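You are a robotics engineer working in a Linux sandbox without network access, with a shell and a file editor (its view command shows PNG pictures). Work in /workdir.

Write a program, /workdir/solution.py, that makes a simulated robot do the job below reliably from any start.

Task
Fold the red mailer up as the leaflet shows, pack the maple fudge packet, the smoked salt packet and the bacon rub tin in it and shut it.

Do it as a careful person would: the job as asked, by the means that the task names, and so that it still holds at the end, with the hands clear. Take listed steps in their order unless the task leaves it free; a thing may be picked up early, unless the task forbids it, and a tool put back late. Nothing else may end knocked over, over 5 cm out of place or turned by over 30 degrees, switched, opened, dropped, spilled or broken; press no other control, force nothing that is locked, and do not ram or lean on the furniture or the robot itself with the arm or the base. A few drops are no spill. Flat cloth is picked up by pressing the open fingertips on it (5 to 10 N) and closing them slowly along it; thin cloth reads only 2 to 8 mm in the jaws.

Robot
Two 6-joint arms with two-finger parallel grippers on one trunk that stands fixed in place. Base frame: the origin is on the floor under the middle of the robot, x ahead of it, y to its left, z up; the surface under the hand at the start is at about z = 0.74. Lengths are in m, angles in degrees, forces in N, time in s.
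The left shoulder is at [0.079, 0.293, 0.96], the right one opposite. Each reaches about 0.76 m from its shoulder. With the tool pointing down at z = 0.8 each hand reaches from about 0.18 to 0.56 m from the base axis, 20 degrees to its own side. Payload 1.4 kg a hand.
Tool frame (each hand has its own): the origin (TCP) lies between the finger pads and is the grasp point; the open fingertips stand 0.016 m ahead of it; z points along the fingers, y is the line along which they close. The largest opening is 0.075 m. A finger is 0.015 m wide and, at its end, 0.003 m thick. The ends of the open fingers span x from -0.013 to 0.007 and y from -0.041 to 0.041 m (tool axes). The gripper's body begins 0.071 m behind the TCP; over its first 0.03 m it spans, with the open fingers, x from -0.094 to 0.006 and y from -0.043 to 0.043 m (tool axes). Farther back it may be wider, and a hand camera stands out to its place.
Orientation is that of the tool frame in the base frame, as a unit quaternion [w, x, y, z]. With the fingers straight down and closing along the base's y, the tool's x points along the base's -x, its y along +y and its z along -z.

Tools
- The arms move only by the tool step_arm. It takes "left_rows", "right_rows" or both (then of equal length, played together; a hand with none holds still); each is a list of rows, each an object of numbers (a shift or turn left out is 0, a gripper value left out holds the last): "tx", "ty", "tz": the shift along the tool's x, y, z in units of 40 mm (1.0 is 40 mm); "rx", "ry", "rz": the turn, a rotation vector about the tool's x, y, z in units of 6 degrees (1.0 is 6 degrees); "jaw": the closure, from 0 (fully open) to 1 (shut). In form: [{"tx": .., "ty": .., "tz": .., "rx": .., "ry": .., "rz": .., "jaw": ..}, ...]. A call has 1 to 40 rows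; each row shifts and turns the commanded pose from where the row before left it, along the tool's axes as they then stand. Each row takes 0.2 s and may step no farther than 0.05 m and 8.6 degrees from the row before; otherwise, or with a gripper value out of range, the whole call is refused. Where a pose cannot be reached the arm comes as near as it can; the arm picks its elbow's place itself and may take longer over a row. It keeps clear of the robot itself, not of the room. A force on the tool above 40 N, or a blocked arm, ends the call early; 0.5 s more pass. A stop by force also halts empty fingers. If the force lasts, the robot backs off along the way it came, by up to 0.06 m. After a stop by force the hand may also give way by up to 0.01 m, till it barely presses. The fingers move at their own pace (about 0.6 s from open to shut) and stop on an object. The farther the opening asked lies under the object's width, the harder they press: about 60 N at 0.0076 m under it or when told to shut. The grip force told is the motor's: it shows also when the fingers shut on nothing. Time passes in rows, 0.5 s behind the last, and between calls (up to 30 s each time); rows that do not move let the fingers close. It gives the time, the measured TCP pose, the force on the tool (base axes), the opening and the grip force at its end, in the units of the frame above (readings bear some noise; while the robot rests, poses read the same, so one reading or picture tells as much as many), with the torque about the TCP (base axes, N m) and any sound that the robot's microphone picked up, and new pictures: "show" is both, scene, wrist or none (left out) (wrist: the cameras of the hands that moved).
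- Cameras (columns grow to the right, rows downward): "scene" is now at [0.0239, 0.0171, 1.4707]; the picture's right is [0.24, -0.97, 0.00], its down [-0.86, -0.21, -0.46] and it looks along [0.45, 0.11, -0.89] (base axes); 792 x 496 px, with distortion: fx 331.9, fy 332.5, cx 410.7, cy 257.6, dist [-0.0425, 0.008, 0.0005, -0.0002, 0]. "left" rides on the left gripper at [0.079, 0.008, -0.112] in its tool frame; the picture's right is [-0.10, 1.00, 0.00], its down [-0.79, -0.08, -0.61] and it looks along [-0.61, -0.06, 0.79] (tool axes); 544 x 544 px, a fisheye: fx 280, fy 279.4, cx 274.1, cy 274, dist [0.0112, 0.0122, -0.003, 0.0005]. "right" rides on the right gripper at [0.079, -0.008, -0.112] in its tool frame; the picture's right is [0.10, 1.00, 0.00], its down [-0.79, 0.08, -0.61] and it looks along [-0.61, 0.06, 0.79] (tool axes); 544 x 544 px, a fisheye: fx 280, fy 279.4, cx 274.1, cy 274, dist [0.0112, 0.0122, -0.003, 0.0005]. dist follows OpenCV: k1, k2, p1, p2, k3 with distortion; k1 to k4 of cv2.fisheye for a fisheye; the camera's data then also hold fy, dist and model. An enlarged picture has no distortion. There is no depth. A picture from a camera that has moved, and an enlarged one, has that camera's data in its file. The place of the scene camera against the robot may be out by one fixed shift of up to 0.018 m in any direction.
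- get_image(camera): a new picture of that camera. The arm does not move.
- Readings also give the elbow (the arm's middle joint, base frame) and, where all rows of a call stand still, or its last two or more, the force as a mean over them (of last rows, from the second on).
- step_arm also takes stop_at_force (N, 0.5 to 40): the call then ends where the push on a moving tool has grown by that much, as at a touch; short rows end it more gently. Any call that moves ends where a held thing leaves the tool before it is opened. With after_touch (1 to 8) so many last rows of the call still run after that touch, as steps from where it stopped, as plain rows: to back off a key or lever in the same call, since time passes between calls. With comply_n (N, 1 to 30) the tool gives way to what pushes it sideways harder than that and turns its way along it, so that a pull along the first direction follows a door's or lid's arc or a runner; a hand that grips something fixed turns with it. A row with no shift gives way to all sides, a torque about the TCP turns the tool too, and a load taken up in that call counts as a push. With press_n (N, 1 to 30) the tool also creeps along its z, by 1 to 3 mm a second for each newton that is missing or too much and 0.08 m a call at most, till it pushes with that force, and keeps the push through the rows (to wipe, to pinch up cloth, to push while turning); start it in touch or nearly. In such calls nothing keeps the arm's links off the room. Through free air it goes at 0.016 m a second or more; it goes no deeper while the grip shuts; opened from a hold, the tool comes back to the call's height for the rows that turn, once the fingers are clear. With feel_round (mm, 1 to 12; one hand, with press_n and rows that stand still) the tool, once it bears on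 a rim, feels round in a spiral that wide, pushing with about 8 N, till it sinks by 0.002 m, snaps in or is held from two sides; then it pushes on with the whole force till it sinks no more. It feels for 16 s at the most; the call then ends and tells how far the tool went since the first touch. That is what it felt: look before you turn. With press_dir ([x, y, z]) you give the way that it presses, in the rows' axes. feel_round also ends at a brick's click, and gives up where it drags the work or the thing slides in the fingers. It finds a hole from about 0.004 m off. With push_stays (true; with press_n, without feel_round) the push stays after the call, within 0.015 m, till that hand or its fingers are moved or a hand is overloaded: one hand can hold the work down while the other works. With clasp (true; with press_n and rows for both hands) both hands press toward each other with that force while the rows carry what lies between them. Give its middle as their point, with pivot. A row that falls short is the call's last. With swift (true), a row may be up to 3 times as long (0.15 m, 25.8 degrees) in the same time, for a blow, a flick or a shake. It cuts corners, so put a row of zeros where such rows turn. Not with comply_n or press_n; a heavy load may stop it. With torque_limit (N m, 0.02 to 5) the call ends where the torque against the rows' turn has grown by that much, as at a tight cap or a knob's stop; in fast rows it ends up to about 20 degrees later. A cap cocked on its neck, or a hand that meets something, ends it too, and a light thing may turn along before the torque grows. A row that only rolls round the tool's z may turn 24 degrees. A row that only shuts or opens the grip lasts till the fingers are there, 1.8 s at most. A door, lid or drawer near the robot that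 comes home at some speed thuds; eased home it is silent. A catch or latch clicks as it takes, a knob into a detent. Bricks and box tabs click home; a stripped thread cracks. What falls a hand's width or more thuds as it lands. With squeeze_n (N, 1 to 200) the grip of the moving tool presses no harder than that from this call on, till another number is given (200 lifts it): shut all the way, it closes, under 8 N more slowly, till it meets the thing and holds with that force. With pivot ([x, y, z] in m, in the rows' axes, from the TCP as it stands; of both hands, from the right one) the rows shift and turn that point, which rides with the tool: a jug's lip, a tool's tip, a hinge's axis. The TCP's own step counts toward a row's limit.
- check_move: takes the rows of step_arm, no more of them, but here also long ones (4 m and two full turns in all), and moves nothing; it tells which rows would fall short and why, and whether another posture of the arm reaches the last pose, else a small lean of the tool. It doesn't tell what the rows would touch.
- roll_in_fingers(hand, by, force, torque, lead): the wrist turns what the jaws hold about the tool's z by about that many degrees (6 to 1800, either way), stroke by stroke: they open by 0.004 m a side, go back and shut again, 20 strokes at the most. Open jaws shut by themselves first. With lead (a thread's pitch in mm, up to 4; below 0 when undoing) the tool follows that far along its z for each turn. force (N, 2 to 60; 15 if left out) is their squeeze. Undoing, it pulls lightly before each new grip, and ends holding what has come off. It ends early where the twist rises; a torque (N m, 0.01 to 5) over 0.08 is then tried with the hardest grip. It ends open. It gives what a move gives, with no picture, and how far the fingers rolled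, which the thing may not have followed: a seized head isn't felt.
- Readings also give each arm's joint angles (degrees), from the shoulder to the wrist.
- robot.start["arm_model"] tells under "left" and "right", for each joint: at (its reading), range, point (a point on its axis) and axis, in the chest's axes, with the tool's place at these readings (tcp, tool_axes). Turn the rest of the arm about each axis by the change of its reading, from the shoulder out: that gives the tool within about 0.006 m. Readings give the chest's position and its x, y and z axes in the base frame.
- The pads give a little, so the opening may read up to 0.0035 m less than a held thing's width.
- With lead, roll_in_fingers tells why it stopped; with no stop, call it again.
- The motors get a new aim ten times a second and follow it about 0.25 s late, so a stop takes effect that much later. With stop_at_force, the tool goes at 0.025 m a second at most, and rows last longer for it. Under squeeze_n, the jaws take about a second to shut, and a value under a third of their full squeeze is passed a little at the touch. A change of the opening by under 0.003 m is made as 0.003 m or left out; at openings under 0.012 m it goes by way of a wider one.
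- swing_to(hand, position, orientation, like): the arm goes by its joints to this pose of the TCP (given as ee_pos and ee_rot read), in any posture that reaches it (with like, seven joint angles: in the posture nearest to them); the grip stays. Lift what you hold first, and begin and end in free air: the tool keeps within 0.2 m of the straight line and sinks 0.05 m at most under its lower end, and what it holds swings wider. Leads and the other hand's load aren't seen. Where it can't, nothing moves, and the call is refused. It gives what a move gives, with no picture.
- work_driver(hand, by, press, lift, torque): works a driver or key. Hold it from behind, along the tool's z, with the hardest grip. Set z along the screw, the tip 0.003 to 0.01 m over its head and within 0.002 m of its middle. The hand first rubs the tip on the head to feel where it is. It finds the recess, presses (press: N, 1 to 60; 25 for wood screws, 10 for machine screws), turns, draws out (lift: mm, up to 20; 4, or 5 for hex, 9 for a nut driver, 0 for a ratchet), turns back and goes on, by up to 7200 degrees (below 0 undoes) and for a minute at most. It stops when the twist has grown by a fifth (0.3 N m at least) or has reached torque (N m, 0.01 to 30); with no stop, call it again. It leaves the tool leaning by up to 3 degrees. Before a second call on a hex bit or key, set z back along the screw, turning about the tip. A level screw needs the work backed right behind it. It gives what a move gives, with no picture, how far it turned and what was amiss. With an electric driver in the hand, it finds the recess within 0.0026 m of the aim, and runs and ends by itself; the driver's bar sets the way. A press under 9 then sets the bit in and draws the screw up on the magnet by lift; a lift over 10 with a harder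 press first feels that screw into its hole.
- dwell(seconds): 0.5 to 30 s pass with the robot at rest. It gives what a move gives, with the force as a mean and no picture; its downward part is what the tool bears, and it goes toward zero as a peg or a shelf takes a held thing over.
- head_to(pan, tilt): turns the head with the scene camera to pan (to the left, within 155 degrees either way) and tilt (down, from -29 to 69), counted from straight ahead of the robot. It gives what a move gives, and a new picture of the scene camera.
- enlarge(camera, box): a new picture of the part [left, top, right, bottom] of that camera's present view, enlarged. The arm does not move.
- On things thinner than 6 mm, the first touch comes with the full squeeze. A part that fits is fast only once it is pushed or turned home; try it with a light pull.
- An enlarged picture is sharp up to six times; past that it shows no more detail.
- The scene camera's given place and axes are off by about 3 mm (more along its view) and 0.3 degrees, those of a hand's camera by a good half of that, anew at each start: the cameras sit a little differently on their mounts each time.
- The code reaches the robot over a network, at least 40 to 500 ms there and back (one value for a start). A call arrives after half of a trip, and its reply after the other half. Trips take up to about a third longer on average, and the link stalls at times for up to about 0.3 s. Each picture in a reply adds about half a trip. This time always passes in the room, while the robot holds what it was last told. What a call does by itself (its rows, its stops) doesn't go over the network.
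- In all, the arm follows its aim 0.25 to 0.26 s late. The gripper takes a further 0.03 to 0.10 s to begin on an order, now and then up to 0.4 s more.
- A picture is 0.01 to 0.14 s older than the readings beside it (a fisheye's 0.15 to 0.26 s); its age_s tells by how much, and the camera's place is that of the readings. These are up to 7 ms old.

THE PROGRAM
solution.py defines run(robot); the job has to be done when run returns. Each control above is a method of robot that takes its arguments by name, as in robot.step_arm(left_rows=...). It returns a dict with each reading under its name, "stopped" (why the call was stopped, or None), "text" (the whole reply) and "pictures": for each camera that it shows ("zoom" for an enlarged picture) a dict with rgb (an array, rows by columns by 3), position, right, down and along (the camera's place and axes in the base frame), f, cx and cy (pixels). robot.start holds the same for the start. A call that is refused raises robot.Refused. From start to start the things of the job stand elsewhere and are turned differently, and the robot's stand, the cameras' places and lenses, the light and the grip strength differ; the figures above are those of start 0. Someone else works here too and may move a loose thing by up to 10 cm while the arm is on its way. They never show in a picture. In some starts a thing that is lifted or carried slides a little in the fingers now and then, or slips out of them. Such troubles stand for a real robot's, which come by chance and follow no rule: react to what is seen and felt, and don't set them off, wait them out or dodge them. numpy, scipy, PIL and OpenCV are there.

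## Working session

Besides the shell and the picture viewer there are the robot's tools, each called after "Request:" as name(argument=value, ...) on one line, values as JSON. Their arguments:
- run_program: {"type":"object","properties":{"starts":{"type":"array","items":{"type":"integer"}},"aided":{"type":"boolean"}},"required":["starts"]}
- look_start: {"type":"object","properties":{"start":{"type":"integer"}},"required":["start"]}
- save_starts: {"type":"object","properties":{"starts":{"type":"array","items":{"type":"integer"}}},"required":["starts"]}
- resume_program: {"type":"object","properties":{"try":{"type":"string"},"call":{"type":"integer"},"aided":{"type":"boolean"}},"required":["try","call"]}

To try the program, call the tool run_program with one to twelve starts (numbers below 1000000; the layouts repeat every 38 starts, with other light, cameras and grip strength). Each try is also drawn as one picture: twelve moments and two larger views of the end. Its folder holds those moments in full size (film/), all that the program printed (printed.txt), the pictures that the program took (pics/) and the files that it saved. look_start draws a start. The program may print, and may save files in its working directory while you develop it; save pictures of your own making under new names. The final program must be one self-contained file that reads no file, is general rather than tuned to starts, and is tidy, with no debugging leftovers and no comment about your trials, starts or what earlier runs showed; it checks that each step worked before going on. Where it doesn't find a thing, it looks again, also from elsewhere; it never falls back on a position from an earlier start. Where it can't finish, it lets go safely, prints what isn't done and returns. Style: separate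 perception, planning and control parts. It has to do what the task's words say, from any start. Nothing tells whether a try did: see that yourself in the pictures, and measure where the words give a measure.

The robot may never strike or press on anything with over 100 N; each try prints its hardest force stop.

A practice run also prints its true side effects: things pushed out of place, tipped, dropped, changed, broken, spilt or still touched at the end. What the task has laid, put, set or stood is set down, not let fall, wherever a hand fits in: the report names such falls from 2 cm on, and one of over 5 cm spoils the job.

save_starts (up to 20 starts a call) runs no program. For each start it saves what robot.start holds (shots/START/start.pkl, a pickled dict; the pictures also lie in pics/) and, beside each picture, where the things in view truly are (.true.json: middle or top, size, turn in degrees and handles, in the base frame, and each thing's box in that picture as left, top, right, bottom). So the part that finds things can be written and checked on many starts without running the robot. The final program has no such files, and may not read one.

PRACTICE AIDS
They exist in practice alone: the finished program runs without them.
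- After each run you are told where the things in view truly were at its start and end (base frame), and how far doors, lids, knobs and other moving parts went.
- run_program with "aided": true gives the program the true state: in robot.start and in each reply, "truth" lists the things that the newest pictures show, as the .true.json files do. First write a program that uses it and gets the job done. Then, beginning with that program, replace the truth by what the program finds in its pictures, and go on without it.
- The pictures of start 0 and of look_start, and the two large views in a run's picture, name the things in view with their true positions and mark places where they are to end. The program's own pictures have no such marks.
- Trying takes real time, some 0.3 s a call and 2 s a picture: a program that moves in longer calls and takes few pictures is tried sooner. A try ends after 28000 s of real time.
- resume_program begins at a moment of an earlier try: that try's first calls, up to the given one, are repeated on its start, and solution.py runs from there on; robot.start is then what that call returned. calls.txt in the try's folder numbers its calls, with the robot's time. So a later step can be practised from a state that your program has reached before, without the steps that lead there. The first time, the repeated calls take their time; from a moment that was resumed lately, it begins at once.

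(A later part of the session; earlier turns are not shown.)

Request:
run_program(starts=[815,816,817,818,819,820,821,822,823,824,825,826])

```text
start 815: the program ran to its end; ended at 1019 s after 436 calls; force stops 0; side effects: none; picture: runs/083_start815/film.png
truly, at the start (base frame, m): red mailer middle [0.456, 0.002, 0.741], turned -93.0 degrees; maple fudge packet middle [0.568, 0.217, 0.749], turned 133.0 degrees; red mailer inside top [0.46, 0.002, 0.743], turned -93.0 degrees; smoked salt packet middle [0.449, 0.338, 0.749], turned -59.0 degrees; bacon rub tin middle [0.681, -0.279, 0.749], turned 152.0 degrees; red mailer left front ear middle [0.375, 0.126, 0.741], turned to -0.0 degrees (shut 90.0, open 0.0); red mailer left inner wall middle [0.466, 0.201, 0.741], turned to 0.0 degrees (shut 90.0, open 0.0); red mailer left wall top middle [0.464, 0.167, 0.741], turned to 0.0 degrees (shut 90.0, open 0.0); red mailer right front ear middle [0.364, -0.114, 0.741], turned to -0.0 degrees (shut 90.0, open 0.0); red mailer left outer wall middle [0.462, 0.132, 0.741], turned to -0.0 degrees (shut 90.0, open 0.0); red mailer front wall middle [0.369, 0.006, 0.741], turned to 0.0 degrees (shut 90.0, open 0.0); red mailer right outer wall middle [0.45, -0.128, 0.741], turned to -0.0 degrees (shut 90.0, open 0.0); red mailer right wall top middle [0.449, -0.163, 0.741], turned to 0.0 degrees (shut 90.0, open 0.0); red mailer left back ear middle [0.548, 0.118, 0.741], turned to 0.0 degrees (shut 90.0, open 0.0); red mailer right inner wall middle [0.447, -0.197, 0.741], turned to 0.0 degrees (shut 90.0, open 0.0); red mailer back wall middle [0.544, -0.002, 0.741], turned to -0.0 degrees (shut 90.0, open 0.0)
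truly, at the end (base frame, m): red mailer middle [0.392, -0.007, 0.741], turned -95.0 degrees; maple fudge packet middle [0.397, 0.05, 0.752], turned 176.0 degrees; red mailer inside top [0.396, -0.008, 0.743], turned -95.0 degrees; smoked salt packet middle [0.392, -0.001, 0.752], turned -4.0 degrees; bacon rub tin middle [0.378, -0.058, 0.752], turned 38.0 degrees; copper coil middle [0.379, 0.619, 0.757], turned -90.0 degrees; coil rest middle [0.379, 0.619, 0.747], turned -90.0 degrees; large drip ring middle [0.379, -0.624, 0.746], turned -90.0 degrees; red mailer right wall top middle [0.385, -0.102, 0.805], turned to 88.2 degrees (shut 90.0, open 0.0); red mailer left wall top middle [0.4, 0.087, 0.805], turned to 88.7 degrees (shut 90.0, open 0.0); red mailer left front ear middle [0.368, 0.09, 0.772], turned to 89.5 degrees (shut 90.0, open 0.0); red mailer right front ear middle [0.353, -0.1, 0.772], turned to 89.5 degrees (shut 90.0, open 0.0); red mailer right outer wall middle [0.385, -0.106, 0.773], turned to 89.6 degrees (shut 90.0, open 0.0); red mailer left outer wall middle [0.4, 0.091, 0.773], turned to 89.6 degrees (shut 90.0, open 0.0); red mailer right inner wall middle [0.385, -0.099, 0.774], turned to 91.1 degrees (shut 90.0, open 0.0); red mailer right lid wing middle [0.387, -0.093, 0.779], turned to 94.2 degrees (shut 90.0, open 0.0)
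truly, parts that move: red mailer left front ear turns from 90 (shut) to 0 (open) degrees: -0 at the start, -16.7 to 159.6 on the way, 89.5 at the end; red mailer left inner wall turns from 90 (shut) to 0 (open) degrees: 0 at the start, 0 to 109.5 on the way, 90.7 at the end; red mailer left wall top turns from 90 (shut) to 0 (open) degrees: 0 at the start, -0.5 to 92.1 on the way, 88.7 at the end; red mailer right front ear turns from 90 (shut) to 0 (open) degrees: -0 at the start, -16.7 to 162.1 on the way, 89.5 at the end; red mailer left outer wall turns from 90 (shut) to 0 (open) degrees: -0 at the start, -0 to 90.4 on the way, 89.6 at the end; red mailer front wall turns from 90 (shut) to 0 (open) degrees: 0 at the start, 0 to 143.9 on the way, 89.5 at the end; red mailer right outer wall turns from 90 (shut) to 0 (open) degrees: -0 at the start, -0 to 90.4 on the way, 89.6 at the end; red mailer right wall top turns from 90 (shut) to 0 (open) degrees: 0 at the start, -0.1 to 97.7 on the way, 88.2 at the end
The mailer is folded, packed and shut.

start 816: the program ran to its end; ended at 970 s after 427 calls; force stops 0; side effects: none; picture: runs/083_start816/film.png
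truly, at the start (base frame, m): red mailer middle [0.379, -0.074, 0.741], turned -49.0 degrees; maple fudge packet middle [0.342, 0.262, 0.749], turned -160.0 degrees; red mailer inside top [0.382, -0.072, 0.743], turned -49.0 degrees; smoked salt packet middle [0.441, 0.361, 0.749], turned -150.0 degrees; bacon rub tin middle [0.433, -0.345, 0.749], turned 49.0 degrees; red mailer front wall middle [0.313, -0.132, 0.741], turned to 0.0 degrees (shut 90.0, open 0.0); red mailer left lid wing middle [0.439, 0.123, 0.741], turned to 0.0 degrees (shut 90.0, open 0.0); red mailer left back ear middle [0.366, 0.073, 0.741], turned to 0.0 degrees (shut 90.0, open 0.0); red mailer left inner wall middle [0.249, 0.077, 0.741], turned to 0.0 degrees (shut 90.0, open 0.0); red mailer left front ear middle [0.235, -0.04, 0.741], turned to -0.0 degrees (shut 90.0, open 0.0); red mailer left wall top middle [0.271, 0.051, 0.741], turned to 0.0 degrees (shut 90.0, open 0.0); red mailer right front ear middle [0.392, -0.222, 0.741], turned to -0.0 degrees (shut 90.0, open 0.0); red mailer left outer wall middle [0.294, 0.024, 0.741], turned to -0.0 degrees (shut 90.0, open 0.0); red mailer right outer wall middle [0.464, -0.173, 0.741], turned to -0.0 degrees (shut 90.0, open 0.0); red mailer back wall middle [0.446, -0.017, 0.741], turned to -0.0 degrees (shut 90.0, open 0.0); red mailer lid middle [0.511, 0.04, 0.741], turned to -0.0 degrees (shut 90.0, open 0.0)
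truly, at the end (base frame, m): red mailer middle [0.411, 0.001, 0.741], turned -89.0 degrees; maple fudge packet middle [0.409, 0.061, 0.752], turned -1.0 degrees; red mailer inside top [0.415, 0.001, 0.743], turned -89.0 degrees; smoked salt packet middle [0.411, 0.012, 0.752], turned -180.0 degrees; bacon rub tin middle [0.399, -0.048, 0.752], turned -10.0 degrees; copper coil middle [0.329, 0.569, 0.757], turned -90.0 degrees; coil rest middle [0.329, 0.569, 0.747], turned -90.0 degrees; large drip ring middle [0.329, -0.674, 0.746], turned -90.0 degrees; coil carrier middle [0.514, 0.569, 0.752], turned -78.0 degrees; red mailer left wall top middle [0.409, 0.096, 0.805], turned to 89.0 degrees (shut 90.0, open 0.0); red mailer right wall top middle [0.412, -0.094, 0.805], turned to 88.3 degrees (shut 90.0, open 0.0); red mailer left front ear middle [0.377, 0.096, 0.772], turned to 89.7 degrees (shut 90.0, open 0.0); red mailer right front ear middle [0.38, -0.094, 0.772], turned to 89.5 degrees (shut 90.0, open 0.0); red mailer left outer wall middle [0.409, 0.1, 0.773], turned to 89.6 degrees (shut 90.0, open 0.0); red mailer right outer wall middle [0.412, -0.097, 0.773], turned to 89.6 degrees (shut 90.0, open 0.0); red mailer left inner wall middle [0.409, 0.093, 0.774], turned to 90.3 degrees (shut 90.0, open 0.0)
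truly, parts that move: red mailer front wall turns from 90 (shut) to 0 (open) degrees: 0 at the start, 0 to 145.8 on the way, 89.5 at the end; red mailer left lid wing turns from 90 (shut) to 0 (open) degrees: 0 at the start, 0 to 166.1 on the way, 94.6 at the end; red mailer left back ear turns from 90 (shut) to 0 (open) degrees: 0 at the start, -33.7 to 155.6 on the way, 89.5 at the end; red mailer left inner wall turns from 90 (shut) to 0 (open) degrees: 0 at the start, -0.1 to 108.8 on the way, 90.3 at the end; red mailer left front ear turns from 90 (shut) to 0 (open) degrees: -0 at the start, -21.5 to 163.1 on the way, 89.7 at the end; red mailer left wall top turns from 90 (shut) to 0 (open) degrees: 0 at the start, -0.5 to 97.9 on the way, 89 at the end; red mailer right front ear turns from 90 (shut) to 0 (open) degrees: -0 at the start, -21.5 to 162.3 on the way, 89.5 at the end; red mailer left outer wall turns from 90 (shut) to 0 (open) degrees: -0 at the start, -0 to 90.4 on the way, 89.6 at the end
The mailer is folded, packed and shut.

start 817: the program ran to its end; ended at 578 s after 259 calls; force stops 30, the hardest at 40 N; side effects: none; picture: runs/083_start817/film.png
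truly, at the start (base frame, m): red mailer middle [0.332, 0.019, 0.741], turned -75.0 degrees; maple fudge packet middle [0.489, 0.308, 0.749], turned -33.0 degrees; red mailer inside top [0.336, 0.02, 0.743], turned -75.0 degrees; smoked salt packet middle [0.237, 0.378, 0.749], turned 104.0 degrees; bacon rub tin middle [0.297, -0.361, 0.749], turned 33.0 degrees; red mailer left wall top middle [0.289, 0.178, 0.741], turned to 0.0 degrees (shut 90.0, open 0.0); red mailer left inner wall middle [0.281, 0.211, 0.741], turned to 0.0 degrees (shut 90.0, open 0.0); red mailer left back ear middle [0.385, 0.157, 0.741], turned to 0.0 degrees (shut 90.0, open 0.0); red mailer left outer wall middle [0.298, 0.144, 0.741], turned to -0.0 degrees (shut 90.0, open 0.0); red mailer left lid wing middle [0.472, 0.17, 0.741], turned to 0.0 degrees (shut 90.0, open 0.0); red mailer left front ear middle [0.217, 0.112, 0.741], turned to -0.0 degrees (shut 90.0, open 0.0); red mailer right front ear middle [0.28, -0.12, 0.741], turned to -0.0 degrees (shut 90.0, open 0.0); red mailer front wall middle [0.247, -0.004, 0.741], turned to 0.0 degrees (shut 90.0, open 0.0); red mailer right outer wall middle [0.366, -0.107, 0.741], turned to -0.0 degrees (shut 90.0, open 0.0); red mailer back wall middle [0.417, 0.041, 0.741], turned to -0.0 degrees (shut 90.0, open 0.0); red mailer right wall top middle [0.375, -0.141, 0.741], turned to 0.0 degrees (shut 90.0, open 0.0)
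truly, at the end (base frame, m): red mailer middle [0.428, 0.007, 0.742], turned -106.0 degrees; maple fudge packet middle [0.432, 0.354, 0.749], turned 2.0 degrees; red mailer inside top [0.432, 0.006, 0.743], turned -106.0 degrees; smoked salt packet middle [0.237, 0.378, 0.749], turned 104.0 degrees; bacon rub tin middle [0.297, -0.361, 0.749], turned 33.0 degrees; red mailer right lid wing middle [0.539, -0.139, 0.818], turned to 13.3 degrees (shut 90.0, open 0.0); red mailer right back ear middle [0.472, -0.13, 0.76], turned to 0.2 degrees (shut 90.0, open 0.0); red mailer right inner wall middle [0.373, -0.184, 0.742], turned to -0.1 degrees (shut 90.0, open 0.0); red mailer right wall top middle [0.382, -0.151, 0.742], turned to 0.0 degrees (shut 90.0, open 0.0); red mailer right outer wall middle [0.392, -0.117, 0.742], turned to 0.0 degrees (shut 90.0, open 0.0); red mailer lid middle [0.572, -0.035, 0.814], turned to 0.6 degrees (shut 90.0, open 0.0); red mailer tuck flap middle [0.635, -0.053, 0.865], turned to 0.0 degrees (shut 90.0, open 0.0); red mailer back wall middle [0.507, -0.015, 0.761], turned to 37.5 degrees (shut 90.0, open 0.0); red mailer right front ear middle [0.336, -0.091, 0.771], turned to -4.5 degrees (shut 90.0, open 0.0); copper coil middle [0.279, 0.619, 0.757], turned -90.0 degrees; red mailer front wall middle [0.371, 0.024, 0.773], turned to 85.0 degrees (shut 90.0, open 0.0)
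truly, parts that move: red mailer left wall top turns from 90 (shut) to 0 (open) degrees: 0 at the start, -0.3 to 0 on the way, -0.2 at the end; red mailer left inner wall turns from 90 (shut) to 0 (open) degrees: 0 at the start, 0 to 0.3 on the way, 0.2 at the end; red mailer left back ear turns from 90 (shut) to 0 (open) degrees: 0 at the start, 0 to 0.9 on the way, 0.8 at the end; red mailer left outer wall turns from 90 (shut) to 0 (open) degrees: -0 at the start, -0 to 3.5 on the way, 0 at the end; red mailer left lid wing turns from 90 (shut) to 0 (open) degrees: 0 at the start, 0 to 0.7 on the way, 0.6 at the end; red mailer left front ear turns from 90 (shut) to 0 (open) degrees: -0 at the start, -16.5 to -0 on the way, -4.2 at the end; red mailer right front ear turns from 90 (shut) to 0 (open) degrees: -0 at the start, -16.5 to -0 on the way, -4.5 at the end; red mailer front wall turns from 90 (shut) to 0 (open) degrees: 0 at the start, 0 to 143.9 on the way, 85 at the end
sured one
While trying to raise the back wall: stopped in row 5 (right hand): the force on the tool passed its limit at 40 N (the readings are from after the stop); the commanded pose is now the measured one
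While trying to raise the back wall: stopped in row 4 (right hand): the force on the tool passed its limit at 40 N (the readings are from after the stop); the commanded pose is now the measured one
While trying to raise the back wall: stopped in row 4 (right hand): the force on the tool passed its limit at 40 N (the readings are from after the stop); the commanded pose is now the measured one
Beginning a step again: could not raise the back wall
While trying to raise the back wall: stopped in row 6 (right hand): the force on the tool passed its limit at 40 N (the readings are from after the stop); the commanded pose is now the measured one
While trying to raise the back wall: stopped in row 4 (right hand): the force on the tool passed its limit at 40 N (the readings are from after the stop); the commanded pose is now the measured one
While trying to raise the back wall: stopped in row 4 (right hand): the force on the tool passed its limit at 40 N (the readings are from after the stop); the commanded pose is now the measured one
While trying to raise the back wall: stopped in row 5 (right hand): the force on the tool passed its limit at 40 N (the readings are from after the stop); the commanded pose is now the measured one
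While trying to raise the back wall: stopped in row 4 (right hand): the force on the tool passed its limit at 40 N (the readings are from after the stop); the commanded pose is now the measured one
While trying to raise the back wall: stopped in row 6 (right hand): the force on the tool passed its limit at 40 N (the readings are from after the stop); the commanded pose is now the measured one
While trying to raise the back wall: stopped in row 4 (right hand): the force on the tool passed its limit at 40 N (the readings are from after the stop); the commanded pose is now the measured one
While trying to raise the back wall: stopped in row 6 (right hand): the force on the tool passed its limit at 40 N (the readings are from after the stop); the commanded pose is now the measured one
Stopped: could not raise the back wall. Not done: raise the back wall; turn the left ears in; turn the right ears in; roll the right side over; roll the left side over; pack the packets and the tin; turn the lid's wings in; bend the tuck flap; shut the lid.

start 818: the program ran to its end; ended at 1094 s after 458 calls; force stops 0; side effects: none; picture: runs/083_start818/film.png
truly, at the start (base frame, m): red mailer middle [0.453, -0.147, 0.741], turned -96.0 degrees; maple fudge packet middle [0.394, 0.273, 0.749], turned 131.0 degrees; red mailer inside top [0.457, -0.147, 0.743], turned -96.0 degrees; smoked salt packet middle [0.532, 0.248, 0.749], turned -171.0 degrees; bacon rub tin middle [0.683, -0.411, 0.749], turned -57.0 degrees; red mailer right front ear middle [0.355, -0.258, 0.741], turned to -0.0 degrees (shut 90.0, open 0.0); red mailer front wall middle [0.366, -0.139, 0.741], turned to 0.0 degrees (shut 90.0, open 0.0); red mailer left front ear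 middle [0.378, -0.019, 0.741], turned to -0.0 degrees (shut 90.0, open 0.0); red mailer right outer wall middle [0.44, -0.276, 0.741], turned to -0.0 degrees (shut 90.0, open 0.0); red mailer right wall top middle [0.437, -0.311, 0.741], turned to 0.0 degrees (shut 90.0, open 0.0); red mailer left inner wall middle [0.472, 0.051, 0.741], turned to 0.0 degrees (shut 90.0, open 0.0); red mailer left wall top middle [0.469, 0.017, 0.741], turned to 0.0 degrees (shut 90.0, open 0.0); red mailer right inner wall middle [0.434, -0.345, 0.741], turned to 0.0 degrees (shut 90.0, open 0.0); red mailer left outer wall middle [0.465, -0.018, 0.741], turned to -0.0 degrees (shut 90.0, open 0.0); red mailer right back ear middle [0.528, -0.275, 0.741], turned to 0.0 degrees (shut 90.0, open 0.0); red mailer back wall middle [0.541, -0.156, 0.741], turned to -0.0 degrees (shut 90.0, open 0.0)
truly, at the end (base frame, m): red mailer middle [0.407, -0.002, 0.741], turned -86.0 degrees; maple fudge packet middle [0.405, 0.053, 0.752], turned -178.0 degrees; red mailer inside top [0.411, -0.002, 0.743], turned -86.0 degrees; smoked salt packet middle [0.406, 0.004, 0.752], turned -177.0 degrees; bacon rub tin middle [0.4, -0.056, 0.752], turned -138.0 degrees; copper coil middle [0.429, 0.569, 0.757], turned -90.0 degrees; coil rest middle [0.429, 0.569, 0.747], turned -90.0 degrees; red mailer right wall top middle [0.413, -0.097, 0.805], turned to 88.2 degrees (shut 90.0, open 0.0); red mailer right front ear middle [0.381, -0.099, 0.772], turned to 89.5 degrees (shut 90.0, open 0.0); red mailer right outer wall middle [0.413, -0.1, 0.773], turned to 89.6 degrees (shut 90.0, open 0.0); red mailer left wall top middle [0.401, 0.093, 0.805], turned to 89.3 degrees (shut 90.0, open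 0.0); red mailer right inner wall middle [0.413, -0.093, 0.774], turned to 91.1 degrees (shut 90.0, open 0.0); red mailer right lid wing middle [0.413, -0.085, 0.779], turned to 97.7 degrees (shut 90.0, open 0.0); red mailer left front ear middle [0.369, 0.091, 0.772], turned to 89.5 degrees (shut 90.0, open 0.0); large drip ring middle [0.429, -0.674, 0.746], turned -90.0 degrees; red mailer left outer wall middle [0.401, 0.097, 0.773], turned to 89.6 degrees (shut 90.0, open 0.0)
truly, parts that move: red mailer right front ear turns from 90 (shut) to 0 (open) degrees: -0 at the start, -14.5 to 163.5 on the way, 89.5 at the end; red mailer front wall turns from 90 (shut) to 0 (open) degrees: 0 at the start, 0 to 143.3 on the way, 89.4 at the end; red mailer left front ear turns from 90 (shut) to 0 (open) degrees: -0 at the start, -14.5 to 160.1 on the way, 89.5 at the end; red mailer right outer wall turns from 90 (shut) to 0 (open) degrees: -0 at the start, -0 to 90.3 on the way, 89.6 at the end; red mailer right wall top turns from 90 (shut) to 0 (open) degrees: 0 at the start, -0.1 to 91.3 on the way, 88.2 at the end; red mailer left inner wall turns from 90 (shut) to 0 (open) degrees: 0 at the start, -0.1 to 106.2 on the way, 90.1 at the end; red mailer left wall top turns from 90 (shut) to 0 (open) degrees: 0 at the start, -0.5 to 97.5 on the way, 89.3 at the end; red mailer right inner wall turns from 90 (shut) to 0 (open) degrees: 0 at the start, 0 to 109.8 on the way, 91.1 at the end
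The mailer is folded, packed and shut.

start 819: the program ran to its end; ended at 1162 s after 441 calls; force stops 1, the hardest at 40 N; side effects: none; picture: runs/083_start819/film.png
truly, at the start (base frame, m): red mailer middle [0.301, 0.177, 0.741], turned -122.0 degrees; maple fudge packet middle [0.222, 0.35, 0.749], turned -48.0 degrees; red mailer inside top [0.304, 0.175, 0.743], turned -122.0 degrees; smoked salt packet middle [0.313, 0.433, 0.749], turned 101.0 degrees; bacon rub tin middle [0.334, -0.225, 0.749], turned 19.0 degrees; red mailer left front ear middle [0.292, 0.324, 0.741], turned to -0.0 degrees (shut 90.0, open 0.0); red mailer right outer wall middle [0.231, 0.067, 0.741], turned to -0.0 degrees (shut 90.0, open 0.0); red mailer right back ear middle [0.31, 0.029, 0.741], turned to 0.0 degrees (shut 90.0, open 0.0); red mailer right wall top middle [0.213, 0.037, 0.741], turned to 0.0 degrees (shut 90.0, open 0.0); red mailer left outer wall middle [0.37, 0.286, 0.741], turned to -0.0 degrees (shut 90.0, open 0.0); red mailer right inner wall middle [0.194, 0.009, 0.741], turned to 0.0 degrees (shut 90.0, open 0.0); red mailer left wall top middle [0.389, 0.316, 0.741], turned to 0.0 degrees (shut 90.0, open 0.0); red mailer front wall middle [0.227, 0.224, 0.741], turned to 0.0 degrees (shut 90.0, open 0.0); red mailer left inner wall middle [0.408, 0.345, 0.741], turned to 0.0 degrees (shut 90.0, open 0.0); red mailer right front ear middle [0.163, 0.122, 0.741], turned to -0.0 degrees (shut 90.0, open 0.0); red mailer right lid wing middle [0.389, -0.01, 0.741], turned to 0.0 degrees (shut 90.0, open 0.0)
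truly, at the end (base frame, m): red mailer middle [0.401, -0.002, 0.741], turned -92.0 degrees; maple fudge packet middle [0.4, 0.055, 0.752], turned -5.0 degrees; red mailer inside top [0.405, -0.003, 0.743], turned -92.0 degrees; smoked salt packet middle [0.401, 0.005, 0.752], turned -2.0 degrees; bacon rub tin middle [0.397, -0.053, 0.752], turned 166.0 degrees; large drip ring middle [0.279, -0.574, 0.746], turned -90.0 degrees; pan support middle [0.459, -0.581, 0.767], turned -90.0 degrees; copper coil middle [0.279, 0.669, 0.757], turned -90.0 degrees; coil rest middle [0.279, 0.669, 0.747], turned -90.0 degrees; red mailer right wall top middle [0.397, -0.098, 0.805], turned to 87.6 degrees (shut 90.0, open 0.0); red mailer left wall top middle [0.405, 0.093, 0.804], turned to 92.8 degrees (shut 90.0, open 0.0); red mailer right front ear middle [0.365, -0.096, 0.772], turned to 89.5 degrees (shut 90.0, open 0.0); red mailer right outer wall middle [0.397, -0.101, 0.773], turned to 89.6 degrees (shut 90.0, open 0.0); red mailer left outer wall middle [0.405, 0.096, 0.773], turned to 89.6 degrees (shut 90.0, open 0.0); red mailer right inner wall middle [0.397, -0.094, 0.774], turned to 91.7 degrees (shut 90.0, open 0.0); red mailer right lid wing middle [0.399, -0.087, 0.779], turned to 96.1 degrees (shut 90.0, open 0.0)
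truly, parts that move: red mailer left front ear turns from 90 (shut) to 0 (open) degrees: -0 at the start, -17.5 to 166.1 on the way, 89.5 at the end; red mailer right outer wall turns from 90 (shut) to 0 (open) degrees: -0 at the start, -0.1 to 90.4 on the way, 89.6 at the end; red mailer right back ear turns from 90 (shut) to 0 (open) degrees: 0 at the start, -33.3 to 160.3 on the way, 89.5 at the end; red mailer right wall top turns from 90 (shut) to 0 (open) degrees: 0 at the start, -0.1 to 97.7 on the way, 87.6 at the end; red mailer left outer wall turns from 90 (shut) to 0 (open) degrees: -0 at the start, -0.1 to 90.4 on the way, 89.6 at the end; red mailer right inner wall turns from 90 (shut) to 0 (open) degrees: 0 at the start, 0 to 105.4 on the way, 91.7 at the end; red mailer left wall top turns from 90 (shut) to 0 (open) degrees: 0 at the start, -0.6 to 94.8 on the way, 92.8 at the end; red mailer front wall turns from 90 (shut) to 0 (open) degrees: 0 at the start, 0 to 144.2 on the way, 89.4 at the end
The mailer is folded, packed and shut.

start 820: the program ran to its end; ended at 1113 s after 451 calls; force stops 0; side effects: none; picture: runs/083_start820/film.png
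truly, at the start (base frame, m): red mailer middle [0.437, 0.035, 0.741], turned -103.0 degrees; maple fudge packet middle [0.291, 0.266, 0.749], turned 17.0 degrees; red mailer inside top [0.441, 0.034, 0.743], turned -103.0 degrees; smoked salt packet middle [0.39, 0.316, 0.749], turned -140.0 degrees; bacon rub tin middle [0.286, -0.276, 0.749], turned 146.0 degrees; red mailer right front ear middle [0.325, -0.062, 0.741], turned to -0.0 degrees (shut 90.0, open 0.0); red mailer left front ear middle [0.381, 0.172, 0.741], turned to -0.0 degrees (shut 90.0, open 0.0); red mailer right outer wall middle [0.407, -0.092, 0.741], turned to -0.0 degrees (shut 90.0, open 0.0); red mailer right wall top middle [0.399, -0.125, 0.741], turned to 0.0 degrees (shut 90.0, open 0.0); red mailer right inner wall middle [0.391, -0.159, 0.741], turned to 0.0 degrees (shut 90.0, open 0.0); red mailer left outer wall middle [0.467, 0.161, 0.741], turned to -0.0 degrees (shut 90.0, open 0.0); red mailer left wall top middle [0.475, 0.195, 0.741], turned to 0.0 degrees (shut 90.0, open 0.0); red mailer front wall middle [0.352, 0.055, 0.741], turned to 0.0 degrees (shut 90.0, open 0.0); red mailer left inner wall middle [0.483, 0.229, 0.741], turned to 0.0 degrees (shut 90.0, open 0.0); red mailer right back ear middle [0.493, -0.102, 0.741], turned to 0.0 degrees (shut 90.0, open 0.0); red mailer left back ear middle [0.549, 0.131, 0.741], turned to 0.0 degrees (shut 90.0, open 0.0)
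truly, at the end (base frame, m): red mailer middle [0.415, -0.004, 0.741], turned -90.0 degrees; maple fudge packet middle [0.417, 0.049, 0.752], turned -1.0 degrees; red mailer inside top [0.419, -0.004, 0.743], turned -90.0 degrees; smoked salt packet middle [0.413, -0.001, 0.752], turned -180.0 degrees; bacon rub tin middle [0.41, -0.054, 0.752], turned -122.0 degrees; copper coil middle [0.329, 0.619, 0.757], turned -90.0 degrees; large drip ring middle [0.329, -0.624, 0.746], turned -90.0 degrees; coil rest middle [0.329, 0.619, 0.747], turned -90.0 degrees; red mailer left wall top middle [0.415, 0.091, 0.804], turned to 93.9 degrees (shut 90.0, open 0.0); red mailer left outer wall middle [0.415, 0.094, 0.773], turned to 89.6 degrees (shut 90.0, open 0.0); red mailer right wall top middle [0.416, -0.099, 0.805], turned to 87.8 degrees (shut 90.0, open 0.0); pan support middle [0.509, -0.631, 0.767], turned -90.0 degrees; red mailer left inner wall middle [0.415, 0.087, 0.773], turned to 85.4 degrees (shut 90.0, open 0.0); red mailer right front ear middle [0.384, -0.099, 0.772], turned to 89.5 degrees (shut 90.0, open 0.0); coil carrier middle [0.514, 0.619, 0.752], turned -78.0 degrees; red mailer left lid wing middle [0.416, 0.079, 0.779], turned to 98.5 degrees (shut 90.0, open 0.0)
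truly, parts that move: red mailer right front ear turns from 90 (shut) to 0 (open) degrees: -0 at the start, -13.7 to 161.5 on the way, 89.5 at the end; red mailer left front ear turns from 90 (shut) to 0 (open) degrees: -0 at the start, -13.7 to 165 on the way, 89.5 at the end; red mailer right outer wall turns from 90 (shut) to 0 (open) degrees: -0 at the start, -0 to 90.1 on the way, 89.6 at the end; red mailer right wall top turns from 90 (shut) to 0 (open) degrees: 0 at the start, -0.1 to 97.4 on the way, 87.8 at the end; red mailer right inner wall turns from 90 (shut) to 0 (open) degrees: 0 at the start, -0.1 to 112.6 on the way, 91.6 at the end; red mailer left outer wall turns from 90 (shut) to 0 (open) degrees: -0 at the start, -0 to 90.3 on the way, 89.6 at the end; red mailer left wall top turns from 90 (shut) to 0 (open) degrees: 0 at the start, -0.5 to 97.3 on the way, 93.9 at the end; red mailer front wall turns from 90 (shut) to 0 (open) degrees: 0 at the start, 0 to 142.9 on the way, 89.4 at the end
The mailer is folded, packed and shut.

start 821: the program ran to its end; ended at 1087 s after 439 calls; force stops 0; side effects: none; picture: runs/083_start821/film.png
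truly, at the start (base frame, m): red mailer middle [0.473, 0.149, 0.741], turned 107.0 degrees; maple fudge packet middle [0.324, 0.314, 0.749], turned 89.0 degrees; red mailer inside top [0.469, 0.148, 0.743], turned 107.0 degrees; smoked salt packet middle [0.539, 0.372, 0.749], turned -14.0 degrees; bacon rub tin middle [0.477, -0.146, 0.749], turned -41.0 degrees; red mailer left lid wing middle [0.337, -0.006, 0.741], turned to 0.0 degrees (shut 90.0, open 0.0); red mailer tuck flap middle [0.226, 0.076, 0.741], turned to -0.0 degrees (shut 90.0, open 0.0); red mailer lid middle [0.306, 0.099, 0.741], turned to -0.0 degrees (shut 90.0, open 0.0); red mailer left back ear middle [0.424, 0.01, 0.741], turned to 0.0 degrees (shut 90.0, open 0.0); red mailer right back ear middle [0.355, 0.24, 0.741], turned to 0.0 degrees (shut 90.0, open 0.0); red mailer right lid wing middle [0.274, 0.205, 0.741], turned to 0.0 degrees (shut 90.0, open 0.0); red mailer right inner wall middle [0.416, 0.34, 0.741], turned to 0.0 degrees (shut 90.0, open 0.0); red mailer back wall middle [0.388, 0.124, 0.741], turned to -0.0 degrees (shut 90.0, open 0.0); red mailer right wall top middle [0.426, 0.307, 0.741], turned to 0.0 degrees (shut 90.0, open 0.0); red mailer right outer wall middle [0.436, 0.274, 0.741], turned to -0.0 degrees (shut 90.0, open 0.0); red mailer left outer wall middle [0.51, 0.025, 0.741], turned to -0.0 degrees (shut 90.0, open 0.0)
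truly, at the end (base frame, m): red mailer middle [0.409, 0.01, 0.741], turned -89.0 degrees; maple fudge packet middle [0.41, 0.063, 0.752], turned 179.0 degrees; red mailer inside top [0.413, 0.01, 0.743], turned -89.0 degrees; smoked salt packet middle [0.41, 0.014, 0.752], turned 1.0 degrees; bacon rub tin middle [0.403, -0.041, 0.752], turned -10.0 degrees; large drip ring middle [0.329, -0.524, 0.746], turned -90.0 degrees; pan support middle [0.509, -0.531, 0.767], turned -90.0 degrees; red mailer left wall top middle [0.408, 0.105, 0.805], turned to 88.7 degrees (shut 90.0, open 0.0); chrome bezel middle [0.369, -0.674, 0.744], turned -90.0 degrees; red mailer left front ear middle [0.376, 0.104, 0.772], turned to 89.9 degrees (shut 90.0, open 0.0); red mailer left outer wall middle [0.407, 0.108, 0.773], turned to 89.6 degrees (shut 90.0, open 0.0); red mailer right wall top middle [0.41, -0.086, 0.805], turned to 87.3 degrees (shut 90.0, open 0.0); red mailer left inner wall middle [0.408, 0.101, 0.774], turned to 90.7 degrees (shut 90.0, open 0.0); red mailer right front ear middle [0.378, -0.086, 0.772], turned to 89.5 degrees (shut 90.0, open 0.0); red mailer left lid wing middle [0.409, 0.093, 0.779], turned to 98.9 degrees (shut 90.0, open 0.0); copper coil middle [0.329, 0.719, 0.757], turned -90.0 degrees
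truly, parts that move: red mailer left lid wing turns from 90 (shut) to 0 (open) degrees: 0 at the start, 0 to 169.4 on the way, 98.9 at the end; red mailer tuck flap turns from 90 (shut) to 0 (open) degrees: -0 at the start, -2.8 to 115.6 on the way, 88.1 at the end; red mailer lid turns from 90 (shut) to 0 (open) degrees: -0 at the start, -14.1 to 91.5 on the way, 91.5 at the end; red mailer left back ear turns from 90 (shut) to 0 (open) degrees: 0 at the start, -37.5 to 158.1 on the way, 89.5 at the end; red mailer right back ear turns from 90 (shut) to 0 (open) degrees: 0 at the start, -37.5 to 162 on the way, 89.5 at the end; red mailer right lid wing turns from 90 (shut) to 0 (open) degrees: 0 at the start, 0 to 166.9 on the way, 97.4 at the end; red mailer right inner wall turns from 90 (shut) to 0 (open) degrees: 0 at the start, 0 to 105.3 on the way, 92.1 at the end; red mailer back wall turns from 90 (shut) to 0 (open) degrees: -0 at the start, -1.3 to 150.8 on the way, 90.9 at the end
The mailer is folded, packed and shut.

start 822: the program ran to its end; ended at 1119 s after 461 calls; force stops 0; side effects: none; picture: runs/083_start822/film.png
truly, at the start (base frame, m): red mailer middle [0.359, -0.07, 0.741], turned -105.0 degrees; maple fudge packet middle [0.315, 0.212, 0.749], turned -29.0 degrees; red mailer inside top [0.363, -0.071, 0.743], turned -105.0 degrees; smoked salt packet middle [0.547, 0.28, 0.749], turned -88.0 degrees; bacon rub tin middle [0.451, -0.329, 0.749], turned 58.0 degrees; red mailer right outer wall middle [0.325, -0.196, 0.741], turned to -0.0 degrees (shut 90.0, open 0.0); red mailer right wall top middle [0.316, -0.23, 0.741], turned to 0.0 degrees (shut 90.0, open 0.0); red mailer right back ear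 middle [0.411, -0.209, 0.741], turned to 0.0 degrees (shut 90.0, open 0.0); red mailer right inner wall middle [0.307, -0.263, 0.741], turned to 0.0 degrees (shut 90.0, open 0.0); red mailer left inner wall middle [0.41, 0.122, 0.741], turned to 0.0 degrees (shut 90.0, open 0.0); red mailer left wall top middle [0.401, 0.089, 0.741], turned to 0.0 degrees (shut 90.0, open 0.0); red mailer right front ear middle [0.244, -0.164, 0.741], turned to -0.0 degrees (shut 90.0, open 0.0); red mailer left front ear middle [0.306, 0.068, 0.741], turned to -0.0 degrees (shut 90.0, open 0.0); red mailer left outer wall middle [0.392, 0.055, 0.741], turned to -0.0 degrees (shut 90.0, open 0.0); red mailer back wall middle [0.444, -0.093, 0.741], turned to -0.0 degrees (shut 90.0, open 0.0); red mailer right lid wing middle [0.499, -0.222, 0.741], turned to 0.0 degrees (shut 90.0, open 0.0)
truly, at the end (base frame, m): red mailer middle [0.435, 0.002, 0.741], turned -92.0 degrees; maple fudge packet middle [0.44, 0.058, 0.752], turned -5.0 degrees; red mailer inside top [0.439, 0.002, 0.743], turned -92.0 degrees; smoked salt packet middle [0.436, 0.01, 0.752], turned 0.0 degrees; bacon rub tin middle [0.429, -0.05, 0.752], turned 116.0 degrees; copper coil middle [0.279, 0.569, 0.757], turned -90.0 degrees; coil rest middle [0.279, 0.569, 0.747], turned -90.0 degrees; coil carrier middle [0.464, 0.569, 0.752], turned -78.0 degrees; large drip ring middle [0.279, -0.674, 0.746], turned -90.0 degrees; red mailer right wall top middle [0.432, -0.093, 0.805], turned to 86.8 degrees (shut 90.0, open 0.0); red mailer right front ear middle [0.401, -0.092, 0.772], turned to 89.5 degrees (shut 90.0, open 0.0); red mailer left wall top middle [0.438, 0.098, 0.805], turned to 88.4 degrees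 (shut 90.0, open 0.0); red mailer right outer wall middle [0.432, -0.096, 0.773], turned to 89.6 degrees (shut 90.0, open 0.0); red mailer left front ear middle [0.406, 0.098, 0.772], turned to 89.5 degrees (shut 90.0, open 0.0); pan support middle [0.459, -0.681, 0.767], turned -90.0 degrees; red mailer right inner wall middle [0.433, -0.089, 0.774], turned to 92.6 degrees (shut 90.0, open 0.0)
truly, parts that move: red mailer right outer wall turns from 90 (shut) to 0 (open) degrees: -0 at the start, -0 to 90.4 on the way, 89.6 at the end; red mailer right wall top turns from 90 (shut) to 0 (open) degrees: 0 at the start, 0 to 89.5 on the way, 86.8 at the end; red mailer right back ear turns from 90 (shut) to 0 (open) degrees: 0 at the start, -27.8 to 163.3 on the way, 89.5 at the end; red mailer right inner wall turns from 90 (shut) to 0 (open) degrees: 0 at the start, 0 to 107.6 on the way, 92.6 at the end; red mailer left inner wall turns from 90 (shut) to 0 (open) degrees: 0 at the start, -0.1 to 106.7 on the way, 90.9 at the end; red mailer left wall top turns from 90 (shut) to 0 (open) degrees: 0 at the start, -0.5 to 97.4 on the way, 88.4 at the end; red mailer right front ear turns from 90 (shut) to 0 (open) degrees: -0 at the start, -16.8 to 165.4 on the way, 89.5 at the end; red mailer left front ear turns from 90 (shut) to 0 (open) degrees: -0 at the start, -16.8 to 158.4 on the way, 89.5 at the end
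The mailer is folded, packed and shut.

start 823: the program ran to its end; ended at 1179 s after 464 calls; force stops 1, the hardest at 40 N; side effects: none; picture: runs/083_start823/film.png
truly, at the start (base frame, m): red mailer middle [0.452, -0.05, 0.741], turned -95.0 degrees; maple fudge packet middle [0.732, 0.203, 0.749], turned 124.0 degrees; red mailer inside top [0.456, -0.05, 0.743], turned -95.0 degrees; smoked salt packet middle [0.537, 0.264, 0.749], turned 95.0 degrees; bacon rub tin middle [0.619, -0.305, 0.749], turned 127.0 degrees; copper coil middle [0.429, 0.619, 0.757], turned -90.0 degrees; coil rest middle [0.429, 0.619, 0.747], turned -90.0 degrees; large drip ring middle [0.429, -0.624, 0.746], turned -90.0 degrees; chrome bezel middle [0.469, -0.774, 0.744], turned -90.0 degrees; pan support middle [0.609, -0.631, 0.767], turned -90.0 degrees; coil carrier middle [0.614, 0.619, 0.752], turned -78.0 degrees; red mailer right inner wall middle [0.434, -0.248, 0.741], turned to 0.0 degrees (shut 90.0, open 0.0); large flame cap middle [0.554, -0.771, 0.747], turned -90.0 degrees; red mailer right wall top middle [0.437, -0.214, 0.741], turned to 0.0 degrees (shut 90.0, open 0.0); ferrite bar middle [0.404, 0.864, 0.745], turned -1.0 degrees; red mailer right front ear middle [0.354, -0.162, 0.741], turned to -0.0 degrees (shut 90.0, open 0.0)
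truly, at the end (base frame, m): red mailer middle [0.411, -0.003, 0.741], turned -93.0 degrees; maple fudge packet middle [0.41, 0.051, 0.752], turned 174.0 degrees; red mailer inside top [0.415, -0.004, 0.743], turned -93.0 degrees; smoked salt packet middle [0.412, 0.003, 0.752], turned 177.0 degrees; bacon rub tin middle [0.402, -0.055, 0.752], turned 124.0 degrees; copper coil middle [0.429, 0.619, 0.757], turned -90.0 degrees; coil rest middle [0.429, 0.619, 0.747], turned -90.0 degrees; large drip ring middle [0.429, -0.624, 0.746], turned -90.0 degrees; red mailer right wall top middle [0.405, -0.099, 0.805], turned to 87.0 degrees (shut 90.0, open 0.0); red mailer left wall top middle [0.417, 0.092, 0.805], turned to 89.5 degrees (shut 90.0, open 0.0); red mailer right front ear middle [0.373, -0.096, 0.772], turned to 89.5 degrees (shut 90.0, open 0.0); red mailer left front ear middle [0.385, 0.093, 0.772], turned to 89.5 degrees (shut 90.0, open 0.0); red mailer right outer wall middle [0.405, -0.102, 0.773], turned to 89.6 degrees (shut 90.0, open 0.0); red mailer left outer wall middle [0.417, 0.095, 0.773], turned to 89.6 degrees (shut 90.0, open 0.0); red mailer right inner wall middle [0.405, -0.095, 0.774], turned to 92.3 degrees (shut 90.0, open 0.0); red mailer right lid wing middle [0.407, -0.089, 0.779], turned to 93.4 degrees (shut 90.0, open 0.0)
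truly, parts that move: red mailer right inner wall turns from 90 (shut) to 0 (open) degrees: 0 at the start, -0.1 to 108.4 on the way, 92.3 at the end; red mailer right wall top turns from 90 (shut) to 0 (open) degrees: 0 at the start, -0.1 to 93.7 on the way, 87 at the end; red mailer right front ear turns from 90 (shut) to 0 (open) degrees: -0 at the start, -17.4 to 163.1 on the way, 89.5 at the end; red mailer left inner wall turns from 90 (shut) to 0 (open) degrees: 0 at the start, 0 to 102.8 on the way, 89.8 at the end; red mailer left front ear turns from 90 (shut) to 0 (open) degrees: -0 at the start, -17.4 to 162.3 on the way, 89.5 at the end; red mailer left wall top turns from 90 (shut) to 0 (open) degrees: 0 at the start, -0.5 to 97.5 on the way, 89.5 at the end; red mailer right outer wall turns from 90 (shut) to 0 (open) degrees: -0 at the start, -0 to 90.4 on the way, 89.6 at the end; red mailer right back ear turns from 90 (shut) to 0 (open) degrees: 0 at the start, -30.2 to 158 on the way, 89.5 at the end
While trying to clear the table: the smoked salt packet is not in the fingers
While trying to fold the left side: stopped in row 14 (left hand): the force on the tool passed its limit at 40 N (the readings are from after the stop); the commanded pose is now the measured one
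The mailer is folded, packed and shut.

start 824: the program ran to its end; ended at 1060 s after 459 calls; force stops 3, the hardest at 40 N; side effects: none; picture: runs/083_start824/film.png
truly, at the start (base frame, m): red mailer middle [0.317, -0.031, 0.741], turned -106.0 degrees; maple fudge packet middle [0.515, 0.182, 0.749], turned 62.0 degrees; red mailer inside top [0.321, -0.033, 0.743], turned -106.0 degrees; smoked salt packet middle [0.341, 0.303, 0.749], turned 11.0 degrees; bacon rub tin middle [0.546, -0.244, 0.749], turned 82.0 degrees; red mailer right outer wall middle [0.28, -0.156, 0.741], turned to -0.0 degrees (shut 90.0, open 0.0); red mailer right wall top middle [0.27, -0.19, 0.741], turned to 0.0 degrees (shut 90.0, open 0.0); red mailer right back ear middle [0.366, -0.171, 0.741], turned to 0.0 degrees (shut 90.0, open 0.0); red mailer right front ear middle [0.2, -0.122, 0.741], turned to -0.0 degrees (shut 90.0, open 0.0); red mailer right inner wall middle [0.26, -0.222, 0.741], turned to 0.0 degrees (shut 90.0, open 0.0); red mailer back wall middle [0.401, -0.057, 0.741], turned to -0.0 degrees (shut 90.0, open 0.0); red mailer front wall middle [0.233, -0.007, 0.741], turned to 0.0 degrees (shut 90.0, open 0.0); red mailer left front ear middle [0.268, 0.108, 0.741], turned to -0.0 degrees (shut 90.0, open 0.0); red mailer left wall top middle [0.364, 0.127, 0.741], turned to 0.0 degrees (shut 90.0, open 0.0); red mailer left outer wall middle [0.354, 0.093, 0.741], turned to -0.0 degrees (shut 90.0, open 0.0); red mailer left inner wall middle [0.373, 0.159, 0.741], turned to 0.0 degrees (shut 90.0, open 0.0)
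truly, at the end (base frame, m): red mailer middle [0.398, -0.02, 0.741], turned -92.0 degrees; maple fudge packet middle [0.401, 0.034, 0.752], turned 175.0 degrees; red mailer inside top [0.402, -0.02, 0.743], turned -92.0 degrees; smoked salt packet middle [0.4, -0.015, 0.752], turned 178.0 degrees; bacon rub tin middle [0.388, -0.07, 0.752], turned 107.0 degrees; copper coil middle [0.279, 0.569, 0.757], turned -90.0 degrees; coil rest middle [0.279, 0.569, 0.747], turned -90.0 degrees; coil carrier middle [0.464, 0.569, 0.752], turned -78.0 degrees; large drip ring middle [0.279, -0.674, 0.746], turned -90.0 degrees; red mailer right wall top middle [0.394, -0.115, 0.805], turned to 88.4 degrees (shut 90.0, open 0.0); red mailer right front ear middle [0.362, -0.114, 0.772], turned to 89.5 degrees (shut 90.0, open 0.0); red mailer right outer wall middle [0.394, -0.119, 0.773], turned to 89.6 degrees (shut 90.0, open 0.0); red mailer left wall top middle [0.401, 0.075, 0.804], turned to 90.7 degrees (shut 90.0, open 0.0); red mailer right inner wall middle [0.394, -0.112, 0.774], turned to 90.9 degrees (shut 90.0, open 0.0); red mailer left front ear middle [0.369, 0.076, 0.772], turned to 90.0 degrees (shut 90.0, open 0.0); red mailer right lid wing middle [0.396, -0.104, 0.779], turned to 97.5 degrees (shut 90.0, open 0.0)
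truly, parts that move: red mailer right outer wall turns from 90 (shut) to 0 (open) degrees: -0 at the start, -0 to 90.4 on the way, 89.6 at the end; red mailer right wall top turns from 90 (shut) to 0 (open) degrees: 0 at the start, -0.1 to 95.3 on the way, 88.4 at the end; red mailer right back ear turns from 90 (shut) to 0 (open) degrees: 0 at the start, -29.1 to 159.7 on the way, 89.5 at the end; red mailer right front ear turns from 90 (shut) to 0 (open) degrees: -0 at the start, -14.4 to 162.1 on the way, 89.5 at the end; red mailer right inner wall turns from 90 (shut) to 0 (open) degrees: 0 at the start, -0.1 to 109.9 on the way, 90.9 at the end; red mailer back wall turns from 90 (shut) to 0 (open) degrees: -0 at the start, -0.2 to 148.6 on the way, 90.9 at the end; red mailer front wall turns from 90 (shut) to 0 (open) degrees: 0 at the start, 0 to 143.3 on the way, 89.4 at the end; red mailer left front ear turns from 90 (shut) to 0 (open) degrees: -0 at the start, -14.4 to 164.4 on the way, 90 at the end
The mailer is folded, packed and shut.

start 825: the program ran to its end; ended at 1131 s after 496 calls; force stops 2, the hardest at 40 N; side effects: none; picture: runs/083_start825/film.png
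truly, at the start (base frame, m): red mailer middle [0.427, -0.018, 0.741], turned -126.0 degrees; maple fudge packet middle [0.353, 0.253, 0.749], turned -68.0 degrees; red mailer inside top [0.43, -0.02, 0.743], turned -126.0 degrees; smoked salt packet middle [0.368, 0.363, 0.749], turned -163.0 degrees; bacon rub tin middle [0.424, -0.246, 0.749], turned 144.0 degrees; red mailer right front ear middle [0.286, -0.063, 0.741], turned to -0.0 degrees (shut 90.0, open 0.0); red mailer right outer wall middle [0.35, -0.123, 0.741], turned to -0.0 degrees (shut 90.0, open 0.0); red mailer right wall top middle [0.329, -0.151, 0.741], turned to 0.0 degrees (shut 90.0, open 0.0); red mailer right inner wall middle [0.309, -0.178, 0.741], turned to 0.0 degrees (shut 90.0, open 0.0); red mailer left front ear middle [0.428, 0.13, 0.741], turned to -0.0 degrees (shut 90.0, open 0.0); red mailer front wall middle [0.356, 0.034, 0.741], turned to 0.0 degrees (shut 90.0, open 0.0); red mailer right back ear middle [0.426, -0.166, 0.741], turned to 0.0 degrees (shut 90.0, open 0.0); red mailer back wall middle [0.498, -0.07, 0.741], turned to -0.0 degrees (shut 90.0, open 0.0); red mailer left outer wall middle [0.504, 0.087, 0.741], turned to -0.0 degrees (shut 90.0, open 0.0); red mailer left wall top middle [0.525, 0.115, 0.741], turned to 0.0 degrees (shut 90.0, open 0.0); red mailer left inner wall middle [0.545, 0.143, 0.741], turned to 0.0 degrees (shut 90.0, open 0.0)
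truly, at the end (base frame, m): red mailer middle [0.413, -0.003, 0.741], turned -92.0 degrees; copper coil middle [0.329, 0.569, 0.757], turned -90.0 degrees; coil rest middle [0.329, 0.569, 0.747], turned -90.0 degrees; large drip ring middle [0.329, -0.674, 0.746], turned -90.0 degrees; coil carrier middle [0.514, 0.569, 0.752], turned -78.0 degrees; red mailer right wall top middle [0.41, -0.098, 0.805], turned to 85.8 degrees (shut 90.0, open 0.0); red mailer left wall top middle [0.416, 0.092, 0.804], turned to 90.9 degrees (shut 90.0, open 0.0); red mailer right front ear middle [0.378, -0.097, 0.772], turned to 89.5 degrees (shut 90.0, open 0.0); red mailer right outer wall middle [0.41, -0.102, 0.773], turned to 89.6 degrees (shut 90.0, open 0.0); red mailer left outer wall middle [0.417, 0.095, 0.773], turned to 89.6 degrees (shut 90.0, open 0.0); red mailer right inner wall middle [0.41, -0.095, 0.774], turned to 93.5 degrees (shut 90.0, open 0.0); red mailer left inner wall middle [0.416, 0.088, 0.773], turned to 88.5 degrees (shut 90.0, open 0.0); red mailer right lid wing middle [0.412, -0.088, 0.779], turned to 95.2 degrees (shut 90.0, open 0.0); red mailer left lid wing middle [0.417, 0.08, 0.779], turned to 97.9 degrees (shut 90.0, open 0.0); pan support middle [0.509, -0.681, 0.767], turned -90.0 degrees; red mailer front wall middle [0.357, -0.001, 0.773], turned to 89.4 degrees (shut 90.0, open 0.0)
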